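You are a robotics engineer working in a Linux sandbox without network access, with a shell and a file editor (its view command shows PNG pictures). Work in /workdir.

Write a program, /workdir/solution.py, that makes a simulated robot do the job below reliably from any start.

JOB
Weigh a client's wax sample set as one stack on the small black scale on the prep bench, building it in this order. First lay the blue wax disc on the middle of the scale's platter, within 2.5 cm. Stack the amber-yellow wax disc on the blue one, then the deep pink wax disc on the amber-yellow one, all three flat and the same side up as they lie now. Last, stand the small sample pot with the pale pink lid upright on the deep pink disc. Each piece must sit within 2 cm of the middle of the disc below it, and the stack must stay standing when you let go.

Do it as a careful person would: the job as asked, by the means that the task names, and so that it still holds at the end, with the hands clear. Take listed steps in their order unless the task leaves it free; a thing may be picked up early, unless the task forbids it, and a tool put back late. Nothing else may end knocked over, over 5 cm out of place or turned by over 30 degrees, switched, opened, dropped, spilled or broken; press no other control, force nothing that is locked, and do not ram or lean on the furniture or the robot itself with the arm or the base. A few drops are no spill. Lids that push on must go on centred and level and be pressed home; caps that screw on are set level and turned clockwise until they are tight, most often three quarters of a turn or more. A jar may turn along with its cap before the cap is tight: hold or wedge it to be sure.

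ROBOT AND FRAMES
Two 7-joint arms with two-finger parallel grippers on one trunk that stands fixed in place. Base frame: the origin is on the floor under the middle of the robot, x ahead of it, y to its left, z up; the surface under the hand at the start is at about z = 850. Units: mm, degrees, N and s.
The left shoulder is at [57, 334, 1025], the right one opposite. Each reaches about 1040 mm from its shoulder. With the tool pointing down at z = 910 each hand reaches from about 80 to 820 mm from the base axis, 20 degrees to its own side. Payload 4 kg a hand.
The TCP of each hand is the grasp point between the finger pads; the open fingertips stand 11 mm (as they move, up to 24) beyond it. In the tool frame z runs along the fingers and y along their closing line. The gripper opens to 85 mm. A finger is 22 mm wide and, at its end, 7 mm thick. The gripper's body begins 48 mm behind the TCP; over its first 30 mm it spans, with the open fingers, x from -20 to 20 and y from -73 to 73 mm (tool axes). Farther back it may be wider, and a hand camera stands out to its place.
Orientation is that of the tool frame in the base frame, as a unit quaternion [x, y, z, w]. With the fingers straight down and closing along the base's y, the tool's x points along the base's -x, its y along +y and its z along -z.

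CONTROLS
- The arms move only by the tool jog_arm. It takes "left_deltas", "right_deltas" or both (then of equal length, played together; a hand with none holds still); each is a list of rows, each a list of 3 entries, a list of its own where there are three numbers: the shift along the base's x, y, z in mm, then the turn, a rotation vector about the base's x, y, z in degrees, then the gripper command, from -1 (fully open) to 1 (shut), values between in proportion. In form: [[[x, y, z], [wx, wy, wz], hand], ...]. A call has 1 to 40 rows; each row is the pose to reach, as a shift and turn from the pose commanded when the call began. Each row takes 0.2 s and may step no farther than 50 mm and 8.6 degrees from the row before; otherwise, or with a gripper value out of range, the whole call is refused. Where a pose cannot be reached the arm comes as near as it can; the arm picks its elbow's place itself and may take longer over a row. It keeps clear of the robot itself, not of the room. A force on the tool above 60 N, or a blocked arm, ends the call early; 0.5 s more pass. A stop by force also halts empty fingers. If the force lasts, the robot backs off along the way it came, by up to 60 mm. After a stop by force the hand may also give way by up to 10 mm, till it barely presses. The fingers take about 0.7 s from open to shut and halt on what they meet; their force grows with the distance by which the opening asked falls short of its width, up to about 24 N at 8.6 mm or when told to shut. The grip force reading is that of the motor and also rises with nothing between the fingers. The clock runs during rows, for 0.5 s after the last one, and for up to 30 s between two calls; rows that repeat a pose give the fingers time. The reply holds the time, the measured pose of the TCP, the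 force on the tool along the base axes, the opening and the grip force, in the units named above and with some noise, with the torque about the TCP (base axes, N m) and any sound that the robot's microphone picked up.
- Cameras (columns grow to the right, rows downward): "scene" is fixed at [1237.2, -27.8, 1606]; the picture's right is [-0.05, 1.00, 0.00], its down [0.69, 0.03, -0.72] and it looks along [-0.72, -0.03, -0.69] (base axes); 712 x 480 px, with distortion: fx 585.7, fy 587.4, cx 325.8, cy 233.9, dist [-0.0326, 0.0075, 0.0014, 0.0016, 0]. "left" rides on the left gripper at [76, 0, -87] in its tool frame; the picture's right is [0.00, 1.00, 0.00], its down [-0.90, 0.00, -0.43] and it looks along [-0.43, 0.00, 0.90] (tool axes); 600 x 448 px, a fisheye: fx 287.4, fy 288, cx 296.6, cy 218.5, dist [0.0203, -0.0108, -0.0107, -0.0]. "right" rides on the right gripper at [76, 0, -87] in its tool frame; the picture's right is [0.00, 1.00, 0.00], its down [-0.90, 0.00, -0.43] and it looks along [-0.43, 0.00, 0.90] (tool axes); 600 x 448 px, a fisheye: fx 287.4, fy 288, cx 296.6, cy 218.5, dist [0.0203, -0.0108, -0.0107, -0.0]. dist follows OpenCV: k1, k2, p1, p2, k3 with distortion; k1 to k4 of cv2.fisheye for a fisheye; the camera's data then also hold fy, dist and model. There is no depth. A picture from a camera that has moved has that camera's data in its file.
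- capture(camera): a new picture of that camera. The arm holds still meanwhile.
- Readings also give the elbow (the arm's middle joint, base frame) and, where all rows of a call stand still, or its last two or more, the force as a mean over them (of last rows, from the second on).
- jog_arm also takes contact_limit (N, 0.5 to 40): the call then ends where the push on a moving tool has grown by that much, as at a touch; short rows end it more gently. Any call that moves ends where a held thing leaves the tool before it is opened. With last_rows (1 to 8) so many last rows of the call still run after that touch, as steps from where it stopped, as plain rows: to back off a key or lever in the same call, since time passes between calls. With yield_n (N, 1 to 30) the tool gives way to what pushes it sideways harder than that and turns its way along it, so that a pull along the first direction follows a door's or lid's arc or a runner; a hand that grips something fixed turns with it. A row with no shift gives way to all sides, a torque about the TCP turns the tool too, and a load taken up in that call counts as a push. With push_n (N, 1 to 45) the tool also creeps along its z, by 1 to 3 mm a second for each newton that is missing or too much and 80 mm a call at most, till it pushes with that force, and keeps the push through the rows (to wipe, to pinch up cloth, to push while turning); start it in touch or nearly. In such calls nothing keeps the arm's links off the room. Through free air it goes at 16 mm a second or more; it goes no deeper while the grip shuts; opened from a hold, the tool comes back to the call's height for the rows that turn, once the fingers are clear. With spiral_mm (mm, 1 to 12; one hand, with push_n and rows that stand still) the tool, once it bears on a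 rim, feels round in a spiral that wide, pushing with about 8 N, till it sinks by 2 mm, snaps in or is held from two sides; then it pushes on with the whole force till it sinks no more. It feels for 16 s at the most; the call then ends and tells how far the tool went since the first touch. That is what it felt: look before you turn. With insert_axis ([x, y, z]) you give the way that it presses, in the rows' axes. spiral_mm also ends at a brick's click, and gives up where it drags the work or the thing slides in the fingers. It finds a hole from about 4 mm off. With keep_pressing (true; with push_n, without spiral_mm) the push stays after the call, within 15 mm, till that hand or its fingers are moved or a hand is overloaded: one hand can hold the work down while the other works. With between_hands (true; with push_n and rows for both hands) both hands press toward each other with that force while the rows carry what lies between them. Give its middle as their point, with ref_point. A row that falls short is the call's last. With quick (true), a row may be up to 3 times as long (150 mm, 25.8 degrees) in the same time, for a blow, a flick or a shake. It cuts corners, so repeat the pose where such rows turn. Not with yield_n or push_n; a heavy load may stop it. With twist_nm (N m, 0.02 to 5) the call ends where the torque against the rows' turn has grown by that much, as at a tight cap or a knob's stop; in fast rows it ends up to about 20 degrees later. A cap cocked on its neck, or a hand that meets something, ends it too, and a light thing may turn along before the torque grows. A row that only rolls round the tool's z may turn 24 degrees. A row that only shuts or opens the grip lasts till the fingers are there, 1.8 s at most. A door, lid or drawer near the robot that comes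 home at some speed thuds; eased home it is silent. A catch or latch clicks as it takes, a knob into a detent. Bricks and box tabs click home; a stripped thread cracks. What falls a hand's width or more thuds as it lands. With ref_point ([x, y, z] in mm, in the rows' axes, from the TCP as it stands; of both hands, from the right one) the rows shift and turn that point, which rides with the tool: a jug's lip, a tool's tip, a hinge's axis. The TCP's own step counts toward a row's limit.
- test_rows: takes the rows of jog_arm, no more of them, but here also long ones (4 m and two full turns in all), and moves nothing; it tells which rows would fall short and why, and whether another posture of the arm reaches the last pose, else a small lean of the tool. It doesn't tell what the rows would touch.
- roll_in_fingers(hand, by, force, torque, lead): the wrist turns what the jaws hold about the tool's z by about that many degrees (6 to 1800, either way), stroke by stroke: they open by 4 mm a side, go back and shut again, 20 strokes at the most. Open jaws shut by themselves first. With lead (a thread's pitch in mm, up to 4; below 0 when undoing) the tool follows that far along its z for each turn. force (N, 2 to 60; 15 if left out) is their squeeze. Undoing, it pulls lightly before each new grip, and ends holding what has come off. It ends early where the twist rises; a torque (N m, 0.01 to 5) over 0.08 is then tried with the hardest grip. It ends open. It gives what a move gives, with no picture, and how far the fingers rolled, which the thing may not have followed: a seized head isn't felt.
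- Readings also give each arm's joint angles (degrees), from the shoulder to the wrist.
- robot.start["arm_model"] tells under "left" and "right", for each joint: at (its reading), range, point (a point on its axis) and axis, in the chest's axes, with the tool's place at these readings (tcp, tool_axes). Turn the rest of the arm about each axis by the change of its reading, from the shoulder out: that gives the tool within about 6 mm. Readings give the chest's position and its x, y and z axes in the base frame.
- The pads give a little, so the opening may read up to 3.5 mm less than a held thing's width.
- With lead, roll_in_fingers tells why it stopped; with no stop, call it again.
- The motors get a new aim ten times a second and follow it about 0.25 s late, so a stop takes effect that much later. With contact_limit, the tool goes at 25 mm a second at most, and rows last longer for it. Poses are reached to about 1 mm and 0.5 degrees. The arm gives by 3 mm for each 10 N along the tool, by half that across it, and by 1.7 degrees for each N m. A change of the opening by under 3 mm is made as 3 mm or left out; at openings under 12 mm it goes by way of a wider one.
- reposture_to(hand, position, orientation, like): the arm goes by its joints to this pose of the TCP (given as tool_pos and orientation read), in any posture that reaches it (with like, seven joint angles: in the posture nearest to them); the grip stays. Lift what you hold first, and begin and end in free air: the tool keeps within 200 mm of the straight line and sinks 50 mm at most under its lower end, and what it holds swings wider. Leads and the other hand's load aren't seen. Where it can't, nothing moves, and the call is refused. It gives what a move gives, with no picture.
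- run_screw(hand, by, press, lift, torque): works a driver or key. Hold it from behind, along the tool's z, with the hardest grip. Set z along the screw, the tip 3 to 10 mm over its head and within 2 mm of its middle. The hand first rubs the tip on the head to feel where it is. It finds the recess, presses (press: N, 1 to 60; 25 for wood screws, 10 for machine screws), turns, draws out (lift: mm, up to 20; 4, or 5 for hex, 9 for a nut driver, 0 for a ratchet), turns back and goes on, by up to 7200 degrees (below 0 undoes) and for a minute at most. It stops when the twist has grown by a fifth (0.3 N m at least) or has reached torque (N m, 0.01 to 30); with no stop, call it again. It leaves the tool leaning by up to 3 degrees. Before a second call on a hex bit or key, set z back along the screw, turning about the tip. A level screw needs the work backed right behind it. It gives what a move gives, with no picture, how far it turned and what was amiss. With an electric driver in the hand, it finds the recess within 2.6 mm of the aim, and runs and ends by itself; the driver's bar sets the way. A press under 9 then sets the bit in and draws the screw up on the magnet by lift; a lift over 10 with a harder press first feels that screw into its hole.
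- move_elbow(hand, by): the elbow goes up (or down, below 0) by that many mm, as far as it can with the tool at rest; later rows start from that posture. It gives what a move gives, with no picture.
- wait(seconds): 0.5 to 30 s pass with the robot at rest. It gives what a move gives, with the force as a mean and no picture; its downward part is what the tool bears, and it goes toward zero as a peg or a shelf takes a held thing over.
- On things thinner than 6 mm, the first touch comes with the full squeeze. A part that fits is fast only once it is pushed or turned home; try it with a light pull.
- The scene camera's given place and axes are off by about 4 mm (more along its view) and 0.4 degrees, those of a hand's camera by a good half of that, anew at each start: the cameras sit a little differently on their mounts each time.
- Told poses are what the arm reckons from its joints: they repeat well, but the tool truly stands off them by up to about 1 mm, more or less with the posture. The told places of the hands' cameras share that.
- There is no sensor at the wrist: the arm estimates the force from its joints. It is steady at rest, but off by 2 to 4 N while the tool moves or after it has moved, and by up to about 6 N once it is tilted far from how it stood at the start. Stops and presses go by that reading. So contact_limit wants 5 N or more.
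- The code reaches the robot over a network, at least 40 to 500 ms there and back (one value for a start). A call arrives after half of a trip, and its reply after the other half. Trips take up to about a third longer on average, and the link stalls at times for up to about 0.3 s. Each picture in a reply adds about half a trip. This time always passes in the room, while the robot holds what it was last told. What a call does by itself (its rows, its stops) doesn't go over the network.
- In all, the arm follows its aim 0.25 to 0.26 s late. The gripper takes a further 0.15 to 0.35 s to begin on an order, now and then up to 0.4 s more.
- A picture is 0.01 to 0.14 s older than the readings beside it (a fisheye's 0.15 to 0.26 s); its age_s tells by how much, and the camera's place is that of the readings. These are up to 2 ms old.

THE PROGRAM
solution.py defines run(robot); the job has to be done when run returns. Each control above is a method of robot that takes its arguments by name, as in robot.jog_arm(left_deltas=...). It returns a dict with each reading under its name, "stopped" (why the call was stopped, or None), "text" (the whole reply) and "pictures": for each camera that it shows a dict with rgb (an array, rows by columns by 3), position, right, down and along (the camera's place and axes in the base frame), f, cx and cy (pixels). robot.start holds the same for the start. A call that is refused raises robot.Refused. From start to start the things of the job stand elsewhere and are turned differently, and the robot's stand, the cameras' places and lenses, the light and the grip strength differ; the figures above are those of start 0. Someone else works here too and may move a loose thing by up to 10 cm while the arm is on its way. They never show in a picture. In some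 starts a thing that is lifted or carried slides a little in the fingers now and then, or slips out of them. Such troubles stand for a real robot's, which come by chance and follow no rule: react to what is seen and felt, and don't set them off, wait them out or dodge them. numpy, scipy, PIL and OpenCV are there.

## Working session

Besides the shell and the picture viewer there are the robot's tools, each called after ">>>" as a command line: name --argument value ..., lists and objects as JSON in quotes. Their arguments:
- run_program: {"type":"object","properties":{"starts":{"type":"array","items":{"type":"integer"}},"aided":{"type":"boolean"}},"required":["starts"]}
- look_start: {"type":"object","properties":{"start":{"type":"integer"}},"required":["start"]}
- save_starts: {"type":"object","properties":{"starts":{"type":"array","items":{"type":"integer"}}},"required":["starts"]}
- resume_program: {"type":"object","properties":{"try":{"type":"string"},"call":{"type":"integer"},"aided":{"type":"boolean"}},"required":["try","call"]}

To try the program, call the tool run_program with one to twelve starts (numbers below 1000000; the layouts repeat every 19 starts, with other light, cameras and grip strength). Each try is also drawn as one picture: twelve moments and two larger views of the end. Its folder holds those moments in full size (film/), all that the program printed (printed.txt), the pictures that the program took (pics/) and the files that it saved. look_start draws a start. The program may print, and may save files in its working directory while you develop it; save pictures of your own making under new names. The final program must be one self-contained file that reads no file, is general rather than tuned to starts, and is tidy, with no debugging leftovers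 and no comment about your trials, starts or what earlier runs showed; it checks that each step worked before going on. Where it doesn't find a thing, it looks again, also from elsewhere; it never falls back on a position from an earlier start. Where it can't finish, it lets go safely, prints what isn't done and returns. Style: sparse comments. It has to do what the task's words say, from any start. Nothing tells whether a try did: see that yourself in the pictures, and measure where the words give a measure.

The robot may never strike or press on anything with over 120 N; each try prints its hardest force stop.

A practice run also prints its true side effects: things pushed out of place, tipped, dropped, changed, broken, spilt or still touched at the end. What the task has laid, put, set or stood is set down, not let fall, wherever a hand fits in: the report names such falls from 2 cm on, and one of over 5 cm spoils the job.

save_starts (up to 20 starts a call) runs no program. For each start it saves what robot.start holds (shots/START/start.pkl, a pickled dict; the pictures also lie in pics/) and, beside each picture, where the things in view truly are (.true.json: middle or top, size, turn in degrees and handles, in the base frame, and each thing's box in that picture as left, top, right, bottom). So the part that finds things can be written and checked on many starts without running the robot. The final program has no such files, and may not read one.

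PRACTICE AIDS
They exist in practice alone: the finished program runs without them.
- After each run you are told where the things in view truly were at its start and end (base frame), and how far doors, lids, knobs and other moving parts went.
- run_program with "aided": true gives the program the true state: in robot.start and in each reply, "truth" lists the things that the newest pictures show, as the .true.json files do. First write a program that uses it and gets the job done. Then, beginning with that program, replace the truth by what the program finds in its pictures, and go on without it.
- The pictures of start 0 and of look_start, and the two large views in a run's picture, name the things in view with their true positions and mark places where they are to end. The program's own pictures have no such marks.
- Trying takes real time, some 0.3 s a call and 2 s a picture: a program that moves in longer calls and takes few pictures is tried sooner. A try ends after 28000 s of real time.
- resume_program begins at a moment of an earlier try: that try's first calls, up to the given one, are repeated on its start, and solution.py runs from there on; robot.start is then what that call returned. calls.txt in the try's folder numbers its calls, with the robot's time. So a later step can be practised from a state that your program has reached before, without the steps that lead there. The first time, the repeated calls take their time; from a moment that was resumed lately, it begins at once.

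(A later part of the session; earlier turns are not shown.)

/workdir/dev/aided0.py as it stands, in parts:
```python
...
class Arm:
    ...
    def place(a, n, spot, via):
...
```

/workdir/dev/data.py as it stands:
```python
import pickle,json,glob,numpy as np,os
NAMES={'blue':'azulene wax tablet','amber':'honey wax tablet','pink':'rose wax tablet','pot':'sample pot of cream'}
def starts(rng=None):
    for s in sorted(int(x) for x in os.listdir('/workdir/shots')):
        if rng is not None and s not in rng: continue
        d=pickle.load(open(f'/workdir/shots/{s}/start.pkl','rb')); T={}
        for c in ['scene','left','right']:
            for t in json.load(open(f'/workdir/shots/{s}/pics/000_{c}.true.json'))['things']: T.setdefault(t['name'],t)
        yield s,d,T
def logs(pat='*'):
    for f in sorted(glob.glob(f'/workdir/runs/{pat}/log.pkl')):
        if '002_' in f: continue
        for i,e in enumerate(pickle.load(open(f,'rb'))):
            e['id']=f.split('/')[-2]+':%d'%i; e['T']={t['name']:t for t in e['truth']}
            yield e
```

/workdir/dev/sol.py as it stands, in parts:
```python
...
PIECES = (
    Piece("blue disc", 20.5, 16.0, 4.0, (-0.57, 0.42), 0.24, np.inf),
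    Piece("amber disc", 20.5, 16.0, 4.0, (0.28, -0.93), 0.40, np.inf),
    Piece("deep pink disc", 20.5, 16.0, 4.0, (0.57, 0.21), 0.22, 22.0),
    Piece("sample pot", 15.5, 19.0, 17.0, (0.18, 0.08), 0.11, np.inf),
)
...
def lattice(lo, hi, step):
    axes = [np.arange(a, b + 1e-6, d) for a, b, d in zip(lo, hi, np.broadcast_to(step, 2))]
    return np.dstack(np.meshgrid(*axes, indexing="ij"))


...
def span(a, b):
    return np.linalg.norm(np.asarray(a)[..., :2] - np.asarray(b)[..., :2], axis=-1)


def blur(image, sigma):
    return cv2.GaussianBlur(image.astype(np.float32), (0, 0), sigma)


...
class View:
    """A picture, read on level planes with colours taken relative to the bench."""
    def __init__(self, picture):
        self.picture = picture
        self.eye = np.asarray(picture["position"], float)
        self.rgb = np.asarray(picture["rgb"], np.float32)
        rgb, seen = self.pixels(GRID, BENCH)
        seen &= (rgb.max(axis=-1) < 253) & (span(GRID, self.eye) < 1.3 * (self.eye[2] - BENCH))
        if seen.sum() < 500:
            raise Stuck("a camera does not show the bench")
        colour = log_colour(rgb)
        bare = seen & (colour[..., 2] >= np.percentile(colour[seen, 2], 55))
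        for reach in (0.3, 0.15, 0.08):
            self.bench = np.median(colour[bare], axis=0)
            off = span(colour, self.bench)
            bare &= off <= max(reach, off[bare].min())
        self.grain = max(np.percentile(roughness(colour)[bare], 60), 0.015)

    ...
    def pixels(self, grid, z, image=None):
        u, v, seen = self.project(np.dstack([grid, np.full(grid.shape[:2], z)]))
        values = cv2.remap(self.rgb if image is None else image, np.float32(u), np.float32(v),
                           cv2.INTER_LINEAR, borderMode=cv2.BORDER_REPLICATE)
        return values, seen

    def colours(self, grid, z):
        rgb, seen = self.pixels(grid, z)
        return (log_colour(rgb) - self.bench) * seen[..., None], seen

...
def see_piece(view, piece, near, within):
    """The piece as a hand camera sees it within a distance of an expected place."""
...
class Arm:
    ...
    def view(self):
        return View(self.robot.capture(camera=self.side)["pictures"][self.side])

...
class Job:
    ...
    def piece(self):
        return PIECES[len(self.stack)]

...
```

```bash
cd /workdir/dev && ls && cat > t12.py <<'EOF'
import numpy as np, pickle
from sol import *
import data
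N=list(data.NAMES.values())
want={'017_start4:14':1,'017_start4:15':1,'017_start4:20':1,'017_start1:7':0,'017_start1:8':0,'017_start7:33':2,'017_start7:34':2,'017_start7:38':2,
'016_start11:8':2,'015_start3:3':2,'015_start8:3':2,'008_start12:13':2,'015_start15:5':0,'008_start12:6':1,'017_start4:10':1,'017_start7:18':1}
tiles=[]
for e in data.logs('0[01][578]*'):
    if e['id'] not in want: continue
    p=PIECES[want[e['id']]]; t=e['T'][N[want[e['id']]]]; c=np.array(t['centre'],float)
    im,_=View(e['pic']).pixels(lattice(c[:2]-30,c[:2]+30,0.3),c[2]+2)
    im=np.ascontiguousarray(np.uint8(im)); cv2.putText(im,e['id']+' '+str(t['tilt']),(3,15),0,0.45,(255,255,255),1); tiles.append(im)
tiles+= [tiles[0]*0]*(-len(tiles)%6)
cv2.imwrite('o.png',np.vstack([np.hstack(tiles[i:i+6]) for i in range(0,len(tiles),6)])[...,::-1])
EOF
python3 t12.py
```

```text
a.png
aided0.py
b.png
data.py
h.png
m0.png
m1.png
m2.png
m3.png
mk.sh
mont.py
o.png
part1.py
part1_old.py
part2.py
sol.py
summ.py
t1.py
t10.py
t11.py
t2.py
t3.py
t4.py
t5.py
t6.py
t7.py
t8.py
t9.py
v0.py
wrap.py
x_grip.py
x_inject.py
```

View /workdir/dev/o.png

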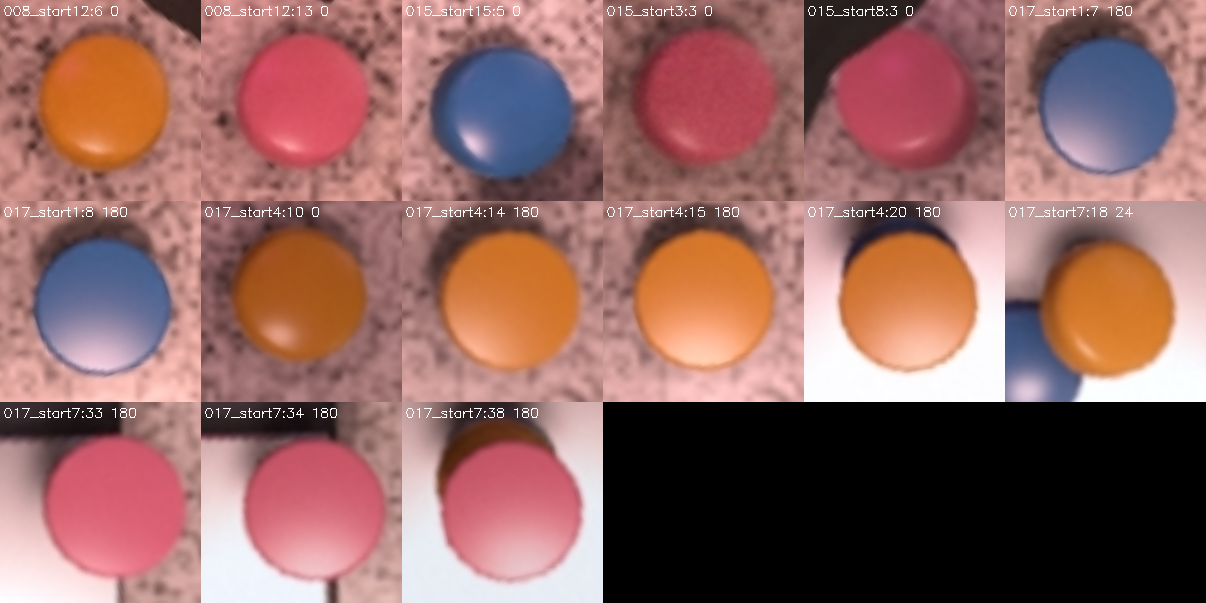

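```bash
cd /workdir/dev && cat > t11.py <<'EOF'
import numpy as np, collections, sys
from sol import *
import data
N=list(data.NAMES.values())
def shading(view, piece, place):
    spots = lattice((-1,-1),(1,1),0.1); inside = span(spots,(0,0))<0.8
    colour,_ = view.colours(place[:2]+piece.radius*spots, place[2]+piece.rim)
    light = blur(colour[...,2],0.8)[inside]
    x,y = spots[inside].T
    A=np.c_[x*0+1,x,y]
    return (light-A@np.linalg.lstsq(A,light,rcond=None)[0]).std(), light.std()
R=collections.defaultdict(list)
for e in data.logs('0[01]*'):
    if e['cam']=='scene' or not e['tag'].endswith('pick'): continue
    pic=e['pic']; eye=np.array(pic['position'])
    Z=np.array(pic['along'])*0.9-np.array(pic['down'])*0.43; X=-0.43*np.array(pic['along'])-0.9*np.array(pic['down'])
    tcp=eye-76*X+87*Z; v=None
    for p,n in zip(PIECES[:3],N):
        if n not in e['T']: continue
        t=e['T'][n]; c=np.array(t['centre'],float)
        foot=c-[0,0,p.height/2]
        if span(c,tcp)>14: continue
        kind='pre' if tcp[2]-foot[2]>42 else 'low'
        v=v or View(pic); got=see_piece(v,p,foot,9)
        if got is None: continue
        a,b=shading(v,p,got)
        R[kind,p.name[:5],t['tilt']>90].append((round(float(a),3),round(float(b),3),e['id'][1:],t['tilt']))
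for k in sorted(R): a=sorted(R[k]); print(k,len(a),a[:3],a[len(a)//2][0],a[-1][0])
EOF
python3 t11.py
```

```text
('low', 'amber', False) 35 [(0.075, 0.145, '17_start7:20', 24), (0.087, 0.099, '17_start1:24', 26), (0.115, 0.22, '15_start7:12', 0)] 0.126 0.152
('low', 'amber', True) 1 [(0.044, 0.108, '17_start4:17', 180)] 0.044 0.044
('low', 'blue ', False) 85 [(0.118, 0.219, '15_start14:5', 0), (0.126, 0.236, '16_start11:57', 0), (0.127, 0.234, '16_start11:81', 0)] 0.135 0.185
('low', 'blue ', True) 1 [(0.048, 0.099, '17_start1:10', 180)] 0.048 0.048
('low', 'deep ', False) 35 [(0.073, 0.165, '14_start16:23', 0), (0.075, 0.174, '08_start16:39', 0), (0.085, 0.158, '15_start8:23', 0)] 0.096 0.153
('low', 'deep ', True) 1 [(0.032, 0.082, '17_start7:36', 180)] 0.032 0.032
('pre', 'amber', False) 35 [(0.075, 0.107, '17_start7:19', 24), (0.094, 0.094, '17_start1:23', 26), (0.107, 0.186, '17_start6:23', 0)] 0.151 0.177
('pre', 'amber', True) 1 [(0.027, 0.07, '17_start4:16', 180)] 0.027 0.027
('pre', 'blue ', False) 86 [(0.061, 0.174, '16_start16:22', 8), (0.069, 0.204, '16_start11:13', 0), (0.072, 0.208, '16_start11:29', 0)] 0.128 0.204
('pre', 'blue ', True) 1 [(0.027, 0.064, '17_start1:9', 180)] 0.027 0.027
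('pre', 'deep ', False) 35 [(0.077, 0.119, '17_start4:23', 0), (0.077, 0.188, '15_start7:18', 0), (0.08, 0.119, '15_start4:18', 0)] 0.116 0.143
('pre', 'deep ', True) 1 [(0.018, 0.029, '17_start7:35', 180)] 0.018 0.018
```

```bash
cd /workdir; cat dev/mk.sh; wc -l dev/part1.py dev/part2.py; cat dev/part1.py
```

```text
#!/bin/bash
cd /workdir/dev
cat part1.py part2.py > sol.py
if [ "$1" = final ]; then cp sol.py ../solution.py; else cat sol.py wrap.py $2 > ../solution.py; fi
python3 -m py_compile ../solution.py && rm -rf ../__pycache__
  322 dev/part1.py
  536 dev/part2.py
  858 total
"""Build the stack of three wax discs and the sample pot on the bench scale.

The right hand does the stacking. It leans forward to reach the scale, which
also lets its camera look straight down. The left hand brings pieces nearer
that the right cannot take.
"""
from collections import namedtuple
from contextlib import suppress

import cv2
import numpy as np
from scipy import ndimage
from scipy.spatial.transform import Rotation

BENCH = 850.0
PLATTER = BENCH + 32.5
PANEL = BENCH + 23.0
AREA = (np.array([330.0, -480.0]), np.array([1030.0, 680.0]))
CELL = 2.0
UP = np.array([0.0, 0.0, 1.0])

# rim: height of the outline seen from above; tint: log(R/G), log(B/G) less the bench's;
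# bears: the hardest grip, in N, that leaves no dent.
Piece = namedtuple("Piece", "name radius height rim tint spread bears")
PIECES = (
    Piece("blue disc", 20.5, 16.0, 4.0, (-0.57, 0.42), 0.24, np.inf),
    Piece("amber disc", 20.5, 16.0, 4.0, (0.28, -0.93), 0.40, np.inf),
    Piece("deep pink disc", 20.5, 16.0, 4.0, (0.57, 0.21), 0.22, 22.0),
    Piece("sample pot", 15.5, 19.0, 17.0, (0.18, 0.08), 0.11, np.inf),
)
CLOTH_TINT = (-0.36, 0.31)


class Setback(Exception):
    """A step went wrong and can be tried again."""


class Stuck(Exception):
    """The job cannot go on."""


def heading(yaw):
    a = np.radians(yaw)
    return np.stack([np.cos(a), np.sin(a)], axis=-1)


def turned(points, yaw):
    return points @ np.array([heading(yaw), heading(yaw + 90)])


def lattice(lo, hi, step):
    axes = [np.arange(a, b + 1e-6, d) for a, b, d in zip(lo, hi, np.broadcast_to(step, 2))]
    return np.dstack(np.meshgrid(*axes, indexing="ij"))


GRID = lattice(*AREA, CELL)


def span(a, b):
    return np.linalg.norm(np.asarray(a)[..., :2] - np.asarray(b)[..., :2], axis=-1)


def blur(image, sigma):
    return cv2.GaussianBlur(image.astype(np.float32), (0, 0), sigma)


def round_mask(radius):
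    reach = int(radius)
    return np.uint8(span(lattice((-reach, -reach), (reach, reach), 1), (0, 0)) <= radius)


def swell(image, distance):
    return cv2.dilate(np.float32(image), round_mask(distance / CELL))


def drop_specks(mask, area):
    labels, _ = ndimage.label(mask)
    return mask & (np.bincount(labels.ravel()) >= area)[labels]


def lookup(image, points):
    index = np.rint((points[..., :2] - AREA[0]) / CELL).astype(int)
    index = np.clip(index, 0, np.array(image.shape[:2]) - 1)
    return image[index[..., 0], index[..., 1]]


# ---------------------------------------------------------------- seeing


def log_colour(rgb):
    level = np.log(rgb + 8.0)
    red, green, blue = np.moveaxis(level, -1, 0)
    return np.stack([red - green, blue - green, level.mean(axis=-1)], axis=-1)


def likeness(colour, tint, spread):
    return np.exp(-((colour[..., :2] - tint) ** 2).sum(axis=-1) / spread**2)


def roughness(colour):
    light = blur(colour[..., 2], 0.5)
    return blur(np.abs(light - blur(light, 1.5)), 1.5)


class View:
    """A picture, read on level planes with colours taken relative to the bench."""

    def __init__(self, picture):
        self.picture = picture
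        self.eye = np.asarray(picture["position"], float)
        self.rgb = np.asarray(picture["rgb"], np.float32)
        rgb, seen = self.pixels(GRID, BENCH)
        seen &= (rgb.max(axis=-1) < 253) & (span(GRID, self.eye) < 1.3 * (self.eye[2] - BENCH))
        if seen.sum() < 500:
            raise Stuck("a camera does not show the bench")
        colour = log_colour(rgb)
        bare = seen & (colour[..., 2] >= np.percentile(colour[seen, 2], 55))
        for reach in (0.3, 0.15, 0.08):
            self.bench = np.median(colour[bare], axis=0)
            off = span(colour, self.bench)
            bare &= off <= max(reach, off[bare].min())
        self.grain = max(np.percentile(roughness(colour)[bare], 60), 0.015)

    def project(self, points):
        pic = self.picture
        x, y, z = ((points - self.eye) @ pic[axis] for axis in ("right", "down", "along"))
        k = list(pic.get("dist", ())) + [0.0] * 5
        if pic.get("model") == "fisheye":
            r = np.hypot(x, y) + 1e-9
            a = np.arctan2(r, z)
            gain = a * (1 + k[0] * a**2 + k[1] * a**4 + k[2] * a**6 + k[3] * a**8) / r
            u, v, seen = x * gain, y * gain, a < 1.03
        else:
            x, y = x / np.maximum(z, 1), y / np.maximum(z, 1)
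            q = np.minimum(x * x + y * y, 2.0)
            gain = 1 + k[0] * q + k[1] * q**2 + k[4] * q**3
            u = x * gain + 2 * k[2] * x * y + k[3] * (q + 2 * x * x)
            v = y * gain + 2 * k[3] * x * y + k[2] * (q + 2 * y * y)
            seen = (z > 1) & (q < 2.0)
        u, v = pic["cx"] + pic["f"] * u, pic["cy"] + pic.get("fy", pic["f"]) * v
        rows, columns = self.rgb.shape[:2]
        return u, v, seen & (u >= 0) & (u <= columns - 1) & (v >= 0) & (v <= rows - 1)

    def pixels(self, grid, z, image=None):
        u, v, seen = self.project(np.dstack([grid, np.full(grid.shape[:2], z)]))
        values = cv2.remap(self.rgb if image is None else image, np.float32(u), np.float32(v),
                           cv2.INTER_LINEAR, borderMode=cv2.BORDER_REPLICATE)
        return values, seen

    def colours(self, grid, z):
        rgb, seen = self.pixels(grid, z)
        return (log_colour(rgb) - self.bench) * seen[..., None], seen

    def shifted(self, xy, z, to_z):
        """Where the line of sight through a point on one plane meets another."""
        return self.eye[:2] + (xy - self.eye[:2]) * (self.eye[2] - to_z) / (self.eye[2] - z)

    def dropped(self, point, to_z):
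        return np.r_[self.shifted(point[:2], point[2], to_z), to_z]


def find_blobs(view, piece, lo, hi, foot=BENCH):
    """Round patches of the piece's colour and size, as (score, xy), best first."""
    grid = lattice(lo, hi, CELL)
    colour, _ = view.colours(grid, foot + 0.5 * (piece.rim + piece.height))
    lit = np.clip((colour[..., 2] + 1.5) / 0.4, 0, 1)
    match = blur(likeness(blur(colour, 0.7), piece.tint, piece.spread) * lit, 1.2)
    # Reflections can tint the bench like a pale piece, but they leave it speckled.
    plain = 1.0
    if span(piece.tint, (0, 0)) < 0.3:
        plain = 1 / (1 + (roughness(colour) / (0.6 * view.grain)) ** 4)

    def ring(image, size):
        offsets = np.rint(heading(np.arange(0, 360, 30)) * size * piece.radius / CELL)
        return np.sort([ndimage.shift(image, o, order=0) for o in offsets], axis=0)

    inside = ring(match, 0.6)[:8].mean(axis=0) * plain
    score = blur(inside - ring(match * plain, 1.55)[-4:].mean(axis=0), 1.0)
    peaks = (score == ndimage.maximum_filter(score, 15)) & (score > 0.15)
    return sorted(zip(score[peaks], grid[peaks]), key=lambda blob: -blob[0])


def fit_circle(points, tolerance):
    """Circle through most of the points: centre, radius and the share that lies on it."""
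    n = len(points)
    terms, squares = np.c_[2 * points, np.ones(n)], (points**2).sum(axis=1)

    def through(chosen):
        x, y, c = np.linalg.lstsq(terms[chosen], squares[chosen], rcond=None)[0]
        radius = np.sqrt(max(c + x * x + y * y, 0))
        return np.array([x, y]), radius, np.abs(span(points, (x, y)) - radius) < tolerance

    trios = [(i + np.arange(3) * gap) % n for i in range(n) for gap in (n // 3, n // 5)]
    centre, radius, on = max(map(through, trios), key=lambda fit: fit[2].sum())
    for _ in range(2):
        if on.sum() >= 3:
            centre, radius, on = through(on)
    return centre, radius, on.mean()


def fit_piece(view, piece, xy, foot):
    """Middle of the piece's underside, from its outline in a close view; None if not there."""
    z, radius = foot + piece.rim, piece.radius
    rays = heading(np.arange(0, 360, 7.5))
    for _ in range(3):
        radii = np.arange(0.2 * radius, 1.5 * radius, 0.25)
        grid = xy + rays[:, None] * radii[None, :, None]
        rgb, _ = view.pixels(grid, z)
        colour, _ = view.colours(grid, z)
        # Glare clips the red first, and then the true tint is redder than it reads.
        clipped = (rgb[..., 0] > 245) & (rgb[..., 1] < 240)
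        colour[clipped, 0] = np.maximum(colour[clipped, 0], piece.tint[0])
        own = np.median(colour[:, radii < 0.7 * radius].reshape(-1, 3), axis=0)
        if likeness(own, piece.tint, piece.spread) < 0.2 or own[2] < -1.4:
            return None
        fading = -ndimage.gaussian_filter1d(likeness(colour, own[:2], piece.spread), 3, 1, 1)
        rough = radii[np.argmax(fading * (radii > 0.6 * radius), axis=1)]
        change = np.linalg.norm(ndimage.gaussian_filter1d(rgb, 2, 1, 1), axis=-1)
        edge = radii[np.argmax(change * (np.abs(radii - rough[:, None]) < 1.3), axis=1)]
        shift, radius, share = fit_circle(rays * edge[:, None], 0.7)
        xy = xy + shift
        if not 0.7 < radius / piece.radius < 1.5:
            return None
    if share < 0.45:
        return None
    depth = view.eye[2] - z
    radius += 0.45 * depth / view.picture["f"]  # blur eats into the outline
    rim_z = view.eye[2] - depth * piece.radius / radius
    return view.dropped(np.r_[xy, z], rim_z) - piece.rim * UP


def see_piece(view, piece, near, within):
    """The piece as a hand camera sees it within a distance of an expected place."""
    reach = within + 2 * piece.radius
    blobs = find_blobs(view, piece, near[:2] - reach, near[:2] + reach, near[2])
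    for xy in [xy for _, xy in blobs[:3]] + [near[:2]]:
        place = fit_piece(view, piece, xy, near[2])
        if place is not None and span(place, near) < within and place[2] > BENCH - 15:
            return place
    return None


def find_clutter(view):
    """Masks of the things on the bench, of its bare top, and of what is blue."""
    colour = log_colour(view.rgb) - view.bench
    soft = blur(colour, 1.8)
    lit = soft[..., 2] > -0.6
    coloured = span(soft, (0, 0)) > np.where(lit, 0.26, 0.42)
    # The bench is speckled, so what is smooth lies on it.
    contrast = cv2.morphologyEx(blur(colour[..., 2], 0.8), cv2.MORPH_GRADIENT, round_mask(2.5))
    pale = lit & ~coloured
    usual = blur(np.minimum(contrast, 0.35) * pale, 25) / (blur(pale, 25) + 1e-3)
    smooth = pale & (contrast < 0.33 * usual) & (soft[..., 1] < 2 * soft[..., 0] + 0.19)
    blue = span(soft, CLOTH_TINT) < 0.24
    masks, seen = view.pixels(GRID, BENCH + 4, np.float32(np.dstack([lit, coloured, smooth, blue])))
    lit, coloured, smooth, blue = np.moveaxis(masks > 0.5, -1, 0) & seen
    things = drop_specks(coloured, 20) | (swell(drop_specks(smooth, 10), 4) > 0)
    return things, ~drop_specks(things | ~lit, 60), blue


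def wide_parts(mask, radius):
    return swell(ndimage.distance_transform_edt(mask) * CELL > radius, radius + 2) > 0


class Scale(namedtuple("Scale", "middle yaw")):
    """Its own axes start at the platter's middle; the first points away from the display."""

    DIGITS = np.array([-85.0, 18.0])
    BUTTON = np.array([-86.0, -46.0])

    def own(self, points):
        return turned(np.asarray(points)[..., :2] - self.middle, -self.yaw)

    def off_platter(self, points):
        return np.abs(self.own(points)).max(axis=-1) - 64

    def off_body(self, points):
        return (np.abs(self.own(points) + (17, 0)) - (87, 70)).max(axis=-1)


def scale_face():
    """Points on and round the front panel, with their log brightness against the bench."""
    points = lattice((-114, -78), (-69, 78), 3.0).reshape(-1, 2)
    from_digits = np.abs(points - Scale.DIGITS)
    light = np.where((points[:, 0] > -102) & (np.abs(points[:, 1]) < 67), -1.15, -0.15)
    light[(from_digits < (10, 34)).all(axis=1)] = -2.2
    light[span(points, Scale.BUTTON) < 9.5] = 0.0
    keep = ~(from_digits < (10, 22)).all(axis=1)
    return points[keep], light[keep]


def find_scale(view):
    """Match the scale's panel and plain platter round each patch of glowing cyan digits."""
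    colour, _ = view.colours(GRID, PANEL)
    light = blur(colour[..., 2], 0.6)
    cyan = np.clip(-colour[..., 0] - 0.25 - 2 * np.clip(colour[..., 1] - 0.2, 0, 9), 0, 0.5)
    glow = blur(cyan * np.clip(light - ndimage.minimum_filter(light, 9) - 0.5, 0, 1), 4)
    grain = roughness(view.colours(GRID, PLATTER)[0])
    plain = np.clip(1 - grain / 0.03, 0, 1)
    face, shades = scale_face()
    shades = (shades - shades.mean()) / shades.std()
    platter = lattice((-48, -48), (48, 48), 12.0).reshape(-1, 2)

    def best(digits, yaws, reach, step):
        fits = []
        for yaw in yaws:
            middles = digits - turned(Scale.DIGITS, yaw)
            middles = lattice(middles - reach, middles + reach, step).reshape(-1, 1, 2)
            got = lookup(light, middles + turned(face, yaw))
            score = (got * shades).mean(axis=1) / (got.std(axis=1) + 0.05)
            score += 0.4 * lookup(plain, middles + turned(platter, yaw)).mean(axis=1)
            fits.append((score.max(), Scale(middles[score.argmax(), 0], yaw)))
        return max(fits, key=lambda fit: fit[0])

    peaks = (glow == ndimage.maximum_filter(glow, 25)) & (glow > 0.02)
    seeds = GRID[peaks][np.argsort(-glow[peaks])[:5]]
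    if not len(seeds):
        return None
    _, scale = max((best(seed, range(-180, 180, 6), 12, 4) for seed in seeds), key=lambda fit: fit[0])
    digits = scale.middle + turned(Scale.DIGITS, scale.yaw)
    score, scale = best(digits, scale.yaw + np.arange(-6, 6.1, 0.75), 5, 1)
    return scale if score > 0.75 else None
```

```bash
cd /workdir; cat dev/part2.py
```

```text
# ---------------------------------------------------------------- moving

REST = {"left": np.array([330.0, 560.0, 1150.0]), "right": np.array([330.0, -400.0, 1120.0])}
OPEN = 85.0
JAW_PLAY = 14.0
FULL_BITE = 8.6
NARROWEST = 15.0
WRIST_TO_TCP = 309.5
LEANS = (30, 38, 46, 54)
EASY_JOINTS = [0, 0, 0, 90, 0, 90, 0]

Grip = namedtuple("Grip", "arm yaw lean cost")


def attitude(yaw, lean):
    """Fingers down and leaning toward the yaw, with the camera on their upper side."""
    return Rotation.from_euler("ZYZ", [yaw, 180 - lean, 180], degrees=True)


def fingertip(opening):
    return np.interp(opening, (0, 30, 40, 55, 85), (24, 23.3, 22.2, 20, 11))


def grip_offset(piece, yaw, lean):
    """From a piece's underside to the TCP. The discs taper upward, so the grip is at the foot."""
    lowest = attitude(yaw, lean).apply([-11, 0, fingertip(2 * piece.radius)])
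    return np.r_[0.15 * (lean - 45) * heading(yaw), 1.8] - lowest


def gripper_points(piece):
    """Points on the gripper, in tool axes, as it stands round a piece."""
    tip, inner = fingertip(2 * piece.radius), piece.radius + JAW_PLAY / 2
    # Each slice: z, half thickness, and the y that it spans.
    slices = [(tip, 11, inner, inner + 7), (5, 11, inner, inner + 9), (-15, 11, inner, inner + 14),
              (-30, 14, inner, inner + 24), (-48, 20, 0, inner + 35), (-70, 20, 0, inner + 35),
              (-90, 38, 0, 40), (-140, 45, 0, 45)]
    return np.array([(x, side * y, z) for z, half, near, far in slices for side in (-1, 1)
                     for x in (-half, 0, half) for y in np.linspace(near, far, 4)])


class Arm:
    def __init__(self, robot, side):
        self.robot, self.side, self.reading = robot, side, robot.start
        self.model = robot.start["arm_model"][side]
        self.shoulder = np.add(robot.start["chest position"], self.model["point"][1])
        self.jaws = OPEN
        self.yaw, self.lean = 0.0, 0.0
        self.full_grips = []
        self.height_bias = 0.0

    @property
    def at(self):
        return np.array(self.reading[self.side + "_tool_pos"], float)

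    @property
    def turn(self):
        return Rotation.from_quat(self.reading[self.side + "_orientation"])

    @property
    def opening(self):
        return self.reading[self.side + "_opening"]

    @property
    def grip_force(self):
        return self.reading[self.side + "_grip_force"]

    @property
    def holding(self):
        return self.grip_force > 2

    @property
    def winding(self):
        """How far the shoulder's two turning joints are from their middles."""
        return np.abs(self.reading[self.side + "_joint angles"])[[0, 2]].max()

    def bearing(self, points):
        way = points[..., :2] - self.shoulder[:2]
        return np.degrees(np.arctan2(way[..., 1], way[..., 0]))

    def reaches(self, at, yaw, lean):
        back, up = WRIST_TO_TCP * heading(90 - lean)
        stretch = np.hypot(span(at[..., :2] - back * heading(yaw), self.shoulder),
                           at[..., 2] + up - self.shoulder[2])
        return (stretch > 300) & (stretch < 715)

    def view(self):
        return View(self.robot.capture(camera=self.side)["pictures"][self.side])

    def jog(self, shifts_and_turns, **options):
        rows = [[shift, turn, 1 - 2 * self.jaws / OPEN] for shift, turn in shifts_and_turns]
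        self.reading = self.robot.jog_arm(**{self.side + "_deltas": rows}, **options)
        return not self.reading["stopped"]

    def set_jaws(self, opening):
        self.jaws = opening
        self.jog([([0, 0, 0], [0, 0, 0])] * 2)

    def squeeze(self, width, force):
        """Ask for an opening so far under the width that the fingers press with that force."""
        strength = max(self.full_grips, default=45.0)
        opening = max(width - FULL_BITE * force / strength, NARROWEST)
        if opening < self.jaws - 2.5:
            self.set_jaws(opening)
        if self.holding and self.opening - self.jaws > FULL_BITE + 2:
            self.full_grips.append(self.grip_force)

    def follow(self, poses, step=38, **options):
        """Go through (position, yaw, lean) poses; False if stopped or fallen short."""
        track = [(self.at, self.turn)]
        for goal, self.yaw, self.lean in poses:
            at, turn = track[-1]
            swing = (attitude(self.yaw, self.lean) * turn.inv()).as_rotvec()
            count = int(max(np.linalg.norm(goal - at) / step, np.linalg.norm(swing) / 0.12)) + 1
            for share in np.arange(1, count + 1) / count:
                track.append((at + share * (goal - at), Rotation.from_rotvec(share * swing) * turn))
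        for first in range(1, len(track), 40):
            part, undo = track[first:first + 40], self.turn.inv()
            rows = [((at - self.at).tolist(), (turn * undo).as_rotvec(degrees=True).tolist())
                    for at, turn in part]
            if not self.jog(rows, **options) or not self.is_at(*part[-1]):
                return False
        return True

    def is_at(self, at, turn):
        return np.linalg.norm(self.at - at) < 6 and (turn * self.turn.inv()).magnitude() < 0.06

    def move(self, at, **options):
        return self.follow([(at, self.yaw, self.lean)], **options)

    def travel(self, at, yaw, lean):
        """Go through free air, changing the arm's posture if the one it has falls short."""
        if self.is_at(at, attitude(yaw, lean)) and abs(self.opening - self.jaws) < 5:
            return
        if self.follow([(at, yaw, lean)]):
            return
        if self.reading["stopped"]:
            raise Setback(f"the {self.side} hand was stopped on its way")
        self.reposture(at)

    def reposture(self, at):
        self.reading = self.robot.reposture_to(
            hand=self.side, position=at.tolist(), like=EASY_JOINTS,
            orientation=attitude(self.yaw, self.lean).as_quat().tolist())

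    def unfold(self):
        """Bring the camera to the far side of the hand, turning the way the wrist allows."""
        way = np.sign(self.model["at"][6] * self.model["axis"][6][2])
        rest = REST[self.side]
        self.follow([((self.at + rest) / 2, 90 * way, 0), (rest, 0, 0)])

    def rest(self):
        self.travel(REST[self.side], 0, 0)
        if self.winding > 70:
            with suppress(self.robot.Refused):
                self.reposture(REST[self.side])

    def withdraw(self):
        """Straight up out of whatever is round the fingers, then up and back."""
        clear = self.at + 40 * UP
        above = clear + np.r_[-60 * heading(self.yaw), 65]
        self.follow([(clear, self.yaw, self.lean), (above, self.yaw, self.lean)], step=22)


# ---------------------------------------------------------------- planning

CARRY_HEIGHT = 28.0
CARRY_MARGIN = 16.0
HAND_RADIUS = 38.0


def clutter_heights(things):
    tall = swell(wide_parts(things, 28), 12) > 0
    return BENCH + np.where(tall, 55.0, 20.0 * things)


def find_detour(start, goal, price, allowed):
    """The corner that makes the cheapest way of two straight legs."""
    corners = GRID[::10, ::10][allowed[::10, ::10]]
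    corners = np.vstack([(start + goal) / 2, corners])
    shares = np.linspace(0, 1, 40)[:, None, None]
    cost = sum(span(corners, end) * lookup(price, end + shares * (corners - end)).mean(axis=0)
               for end in (start, goal))
    return corners[cost.argmin()]


def low_track(corners, heights):
    """Places for a piece's underside along the corners, just high enough to clear all."""
    marks = np.r_[0, np.cumsum(span(corners[1:], corners[:-1]))]
    along = np.linspace(0, marks[-1], int(marks[-1] / 20) + 2)
    xy = np.stack([np.interp(along, marks, column) for column in corners.T], axis=1)
    needed = np.maximum(lookup(swell(heights, HAND_RADIUS), xy) + CARRY_MARGIN, BENCH + CARRY_HEIGHT)
    return np.c_[xy, (needed - np.abs(along[:, None] - along)).max(axis=1)]


# ---------------------------------------------------------------- the job

SEATED_WITHIN = 9.0
MAX_STEPS = 36


class Job:
    def __init__(self, robot):
        self.robot = robot
        self.left, self.right = self.arms = Arm(robot, "left"), Arm(robot, "right")
        self.scale = None
        self.stack = []
        self.lead = None
        self.failed_grips = []
        # The arm that is down at the bench, and its piece's underside from the TCP, by its yaw.
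        self.arm = self.held = None

    @property
    def piece(self):
        return PIECES[len(self.stack)]

    @property
    def goal(self):
        if not self.stack:
            return np.r_[self.scale.middle, PLATTER]
        return self.stack[-1] + PIECES[len(self.stack) - 1].height * UP

    def build(self):
        for arm in self.arms:
            arm.unfold()
        self.locate_scale()
        for _ in range(MAX_STEPS):
            try:
                self.step()
            except (Setback, self.robot.Refused) as trouble:
                print(f"Trying the {self.piece.name} again: {trouble}.")
                self.let_go()
            if len(self.stack) == len(PIECES):
                return
        raise Stuck("too many attempts failed")

    def step(self):
        """Look at the piece; count it if it sits on the stack, else bring it on its way."""
        place, view = self.locate_piece()
        self.lead = place
        off = span(place, self.goal)
        if off < SEATED_WITHIN:
            print(f"The {self.piece.name} is in place, {off:.0f} mm off the middle.")
            self.stack.append(place)
            self.lead, self.failed_grips = None, []
            return
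        self.chart(view, place)
        self.pick(place, self.choose_grip(place))
        if self.arm is self.left:
            self.put_aside()
        else:
            self.put_on_stack()

    # ---- what is where

    def survey(self):
        for arm in self.arms:
            arm.rest()
        self.scene = View(self.robot.capture(camera="scene")["pictures"]["scene"])
        self.things, self.bare, blue = find_clutter(self.scene)
        self.cloth = ndimage.binary_fill_holes(blue & (swell(wide_parts(blue, 60), 26) > 0))

    def overviews(self):
        """The scene camera's view, then views from the hands over each part of the bench."""
        self.survey()
        yield self.scene
        for spot in lattice((560, -260), (780, 460), (220, 240)).reshape(-1, 2):
            view = self.look(np.r_[spot, BENCH + 110])
            if view:
                yield view

    def look(self, place):
        grip = min(self.grips(place), key=lambda grip: grip.cost, default=None)
        if grip is None:
            return None
        self.hover(place, grip)
        return grip.arm.view()

    def locate_scale(self):
        for overview in self.overviews():
            lead = find_scale(overview)
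            view = lead and self.look(np.r_[lead.middle, PLATTER])
            self.scale = view and find_scale(view)
            if self.scale:
                return
        raise Stuck("the scale is not to be seen")

    def follow_scale(self, view):
        scale = find_scale(view)
        if scale and span(scale.middle, self.scale.middle) > 8:
            self.stack = [np.r_[scale.middle + turned(self.scale.own(place), scale.yaw), place[2]]
                          for place in self.stack]
            self.scale = scale

    def leads(self):
        if self.lead is not None:
            yield from self.lead[:2] + [(0, 0), (40, 0), (0, 40)]
        for overview in self.overviews():
            yield from [xy for _, xy in find_blobs(overview, self.piece, *AREA) if xy[0] < 970][:3]

    def locate_piece(self):
        """The piece's underside, and the view from right above it that shows it."""
        for lead in self.leads():
            found = None
            for _ in range(3):
                near = np.r_[lead[:2], lookup(self.supports(), lead)]
                view = self.look(near)
                if view and self.scale.off_platter(near) < 0:
                    self.follow_scale(view)
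                lead = view and see_piece(view, self.piece, near, 140)
                if lead is None:
                    break
                found = view.dropped(lead, lookup(self.supports(), lead)), view
                if span(lead, near) < 25:
                    break
            if found:
                return found
        raise Stuck(f"the {self.piece.name} is not to be seen")

    def supports(self):
        """Height of what a piece would rest on, over the whole bench."""
        level = BENCH + 4.0 * self.cloth
        level[self.scale.off_body(GRID) < 0] = PANEL
        level[self.scale.off_platter(GRID) < 0] = PLATTER
        for piece, place in zip(PIECES, self.stack):
            level[span(GRID, place) < piece.radius + 1] = place[2] + piece.height
        return level

    def chart(self, view, place):
        """Heights of all but the piece: near it from the hand's view, else from the scene's."""

        def off_scale(seen_by, margin):
            raised = seen_by.shifted(GRID, BENCH, PLATTER)
            return np.minimum(self.scale.off_body(GRID), self.scale.off_body(raised)) > margin

        things, _, blue = find_clutter(view)
        away = span(GRID, place)
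        at_rim = view.shifted(GRID, BENCH, place[2] + self.piece.rim)
        others = span(at_rim, place) > self.piece.radius + 5
        cloth = blue & others & (swell(self.cloth, 30) > 0)
        near = clutter_heights(things & others & ~cloth & off_scale(view, 6) & (away < 200))
        far = clutter_heights(self.things & ~self.cloth & off_scale(self.scene, 25))
        supports = np.where((away < 70) & self.cloth, BENCH + 4.0 * cloth, self.supports())
        self.heights = np.maximum.reduce([near, np.where(away > 70, far, BENCH + 4.0 * cloth), supports])
        self.heights[span(self.scale.own(GRID), Scale.BUTTON) < 14] = PLATTER

    # ---- taking a piece

    def grips(self, place):
        for arm in self.arms:
            for lean in LEANS:
                for swing in range(-75, 76, 15):
                    yaw = arm.bearing(place) + swing
                    if arm.reaches(place + grip_offset(self.piece, yaw, lean), yaw, lean):
                        cost = 0.02 * abs(swing) + 0.12 * (lean - 30) + 2.5 * (arm is self.left)
                        yield Grip(arm, yaw, lean, cost)

    def choose_grip(self, place):
        margins = [swell(self.heights, margin) for margin in (0, 2, 4, 6, 8)]
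        points = gripper_points(self.piece)

        def cost(grip):
            at = place + grip_offset(self.piece, grip.yaw, grip.lean)
            hand = at + attitude(grip.yaw, grip.lean).apply(points)
            hits = np.array([hand[:, 2] < lookup(heights, hand) for heights in margins])
            failures = sum(span(where, place) < 15 and abs(yaw - grip.yaw) < 20
                           for where, yaw in self.failed_grips)
            return grip.cost + 2 * hits.any(axis=1).sum() + 40 * hits.mean() + 6 * failures

        grip = min(self.grips(place), key=cost, default=None)
        if grip is None:
            raise Stuck(f"the {self.piece.name} is out of reach")
        return grip

    def hover(self, place, grip):
        for arm in self.arms:
            arm.jaws = OPEN
            if arm is not grip.arm or arm.winding > 130:
                arm.rest()
        at = place + grip_offset(self.piece, grip.yaw, grip.lean)
        grip.arm.travel(at + np.r_[-60 * heading(grip.yaw), 105], grip.yaw, grip.lean)

    def pick(self, place, grip):
        piece, arm = self.piece, grip.arm
        offset = grip_offset(piece, grip.yaw, grip.lean)
        self.failed_grips.append((place, grip.yaw))
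        self.hover(place, grip)
        self.arm, arm.jaws = arm, 2 * piece.radius + JAW_PLAY
        if not arm.move(place + offset + 32 * UP, step=25):
            raise Setback("the hand could not get over it")
        view = arm.view()
        seen = see_piece(view, piece, place, 9)
        if seen is None:
            raise Setback("it has moved")
        place = view.dropped(seen, place[2])
        if not arm.move(place + offset, step=5, contact_limit=8):
            if arm.at[2] > (place + offset)[2] + 4:
                raise Setback("something is under the fingers")
            arm.move(arm.at + 3 * UP)
        seen = see_piece(arm.view(), piece, place, 7)
        if seen is None:
            raise Setback("it is not between the fingers")
        arm.height_bias = seen[2] - place[2]
        arm.squeeze(2 * piece.radius - 1, piece.bears)
        arm.squeeze(arm.opening, piece.bears)
        if not arm.holding or not -6 < arm.opening - 2 * piece.radius < 4:
            raise Setback("the fingers did not close on it")
        self.note_hold(place)
        self.failed_grips.pop()

    # ---- carrying it

    def note_hold(self, place):
        way = place - self.arm.at
        self.held = np.r_[turned(way[:2], -self.arm.yaw), way[2]]

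    def tcp_for(self, place, yaw):
        return place - np.r_[turned(self.held[:2], yaw), self.held[2]]

    def held_place(self):
        return self.arm.at + np.r_[turned(self.held[:2], self.arm.yaw), self.held[2]]

    def confirm(self, arrived=True):
        self.lead = self.held_place()
        self.arm.squeeze(self.arm.opening, self.piece.bears)
        if not self.arm.holding:
            raise Setback("it slipped out of the fingers")
        if not arrived:
            raise Setback("the hand could not go on with it")

    def carry(self, goal, direct=False):
        """Take the piece over a goal, low and round other things, so that a slip does no harm."""
        arm, start = self.arm, self.held_place()[:2]
        corners = [start, goal[:2]]
        if not direct:
            price = 1 + 3 * swell(~self.bare | (self.heights > BENCH), 22)
            price += 30 * swell(self.heights > BENCH + 40, HAND_RADIUS + 10)
            reach = max(span(np.array(corners), arm.shoulder))
            allowed = (price == 1) & (span(GRID, arm.shoulder) < reach)
            corners.insert(1, find_detour(*corners, price, allowed))
        track = low_track(np.array(corners), self.heights)
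        swing = (arm.yaw - arm.bearing(start)) * np.linspace(1, 0, len(track))
        poses = [(self.tcp_for(place, yaw), yaw, arm.lean)
                 for place, yaw in zip(track, arm.bearing(track) + swing)]
        self.confirm(arm.follow(poses, step=24))

    def check_hold(self):
        """Measure how the piece sits in the fingers; returns the view and how far it has slid."""
        view, expected = self.arm.view(), self.held_place()
        seen = see_piece(view, self.piece, expected, 12)
        if seen is None:
            return view, 0.0
        slid = np.clip(expected[2] - seen[2] + self.arm.height_bias, -2, 14)
        self.note_hold(view.dropped(seen, expected[2] - slid))
        return view, slid

    def put_on_stack(self):
        """Come in over the platter's side, and climb only once the platter is underneath."""
        arm, goal = self.arm, self.goal
        side = np.sign(self.scale.own(GRID[self.bare].mean(axis=0))[1])
        entry, outside = goal[:2] + turned(np.array([[-44, 50 * side], [-44, 130 * side]]), self.scale.yaw)
        if self.scale.off_platter(self.held_place()) > 0:
            self.carry(outside)
            if self.check_hold()[1] > 5:
                print(f"The {self.piece.name} has slid in the fingers; taking a new grip.")
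                self.put_aside()
                return
        self.carry(entry, direct=True)
        view, _ = self.check_hold()
        if self.stack and not self.shows_stack(view):
            print("The stack is not as it was left.")
            self.carry(outside, direct=True)
            self.put_aside()
            self.lead = self.stack.pop()
            return
        over = self.tcp_for(goal + 12 * UP, arm.yaw)
        climb = np.r_[arm.at[:2], max(arm.at[2], over[2])]
        self.confirm(arm.follow([(at, arm.yaw, arm.lean) for at in (climb, over)], step=16))
        self.set_down(goal[2])

    def shows_stack(self, view):
        top, place = PIECES[len(self.stack) - 1], self.stack[-1]
        blobs = find_blobs(view, top, place[:2] - 50, place[:2] + 50, place[2])
        return any(span(xy, place) < 10 for _, xy in blobs)

    def put_aside(self):
        """Set the piece on a free part of the bench where the right hand takes it easily."""
        room = ndimage.distance_transform_edt(self.bare & (self.heights <= BENCH)) * CELL
        holds = np.dstack([GRID, np.full(room.shape, BENCH + 60)])
        handy = self.arm.reaches(holds, self.arm.bearing(GRID), self.arm.lean)
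        handy &= span(GRID, self.right.shoulder) < 790
        score = np.minimum(room, 60) - 0.1 * span(GRID, self.held_place())
        self.carry(GRID[handy][score[handy].argmax()])
        self.set_down(BENCH)

    def set_down(self, level):
        """Feel down until the piece rests, let go and draw the hand away."""
        arm = self.arm
        lowest = self.tcp_for(np.r_[self.held_place()[:2], BENCH - 8], arm.yaw)
        for _ in range(2):
            arm.move(lowest, step=1, contact_limit=5)
            self.confirm()
            # The force reading is rough, so a touch that comes early is tried once more.
            if self.held_place()[2] < level + 2.5:
                break
        arm.move(arm.at + 1.5 * UP)
        self.release()

    def release(self):
        arm, self.arm, self.held = self.arm, None, None
        arm.set_jaws(2 * self.piece.radius + JAW_PLAY)
        arm.withdraw()

    def let_go(self):
        if self.held is not None and self.arm.holding:
            with suppress(Setback):
                self.set_down(lookup(self.supports(), self.held_place()))
        if self.arm:
            self.release()


def run(robot):
    job = Job(robot)
    try:
        job.build()
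    except (Stuck, Setback, robot.Refused) as trouble:
        print(f"Stopping: {trouble}.")
    try:
        job.let_go()
        for arm in job.arms:
            arm.rest()
    except (Setback, robot.Refused) as trouble:
        print(f"The hands are not back at rest: {trouble}.")
    missing = [piece.name for piece in PIECES[len(job.stack):]]
    print("Not stacked: " + ", ".join(missing) + "." if missing else "The stack is complete.")
```

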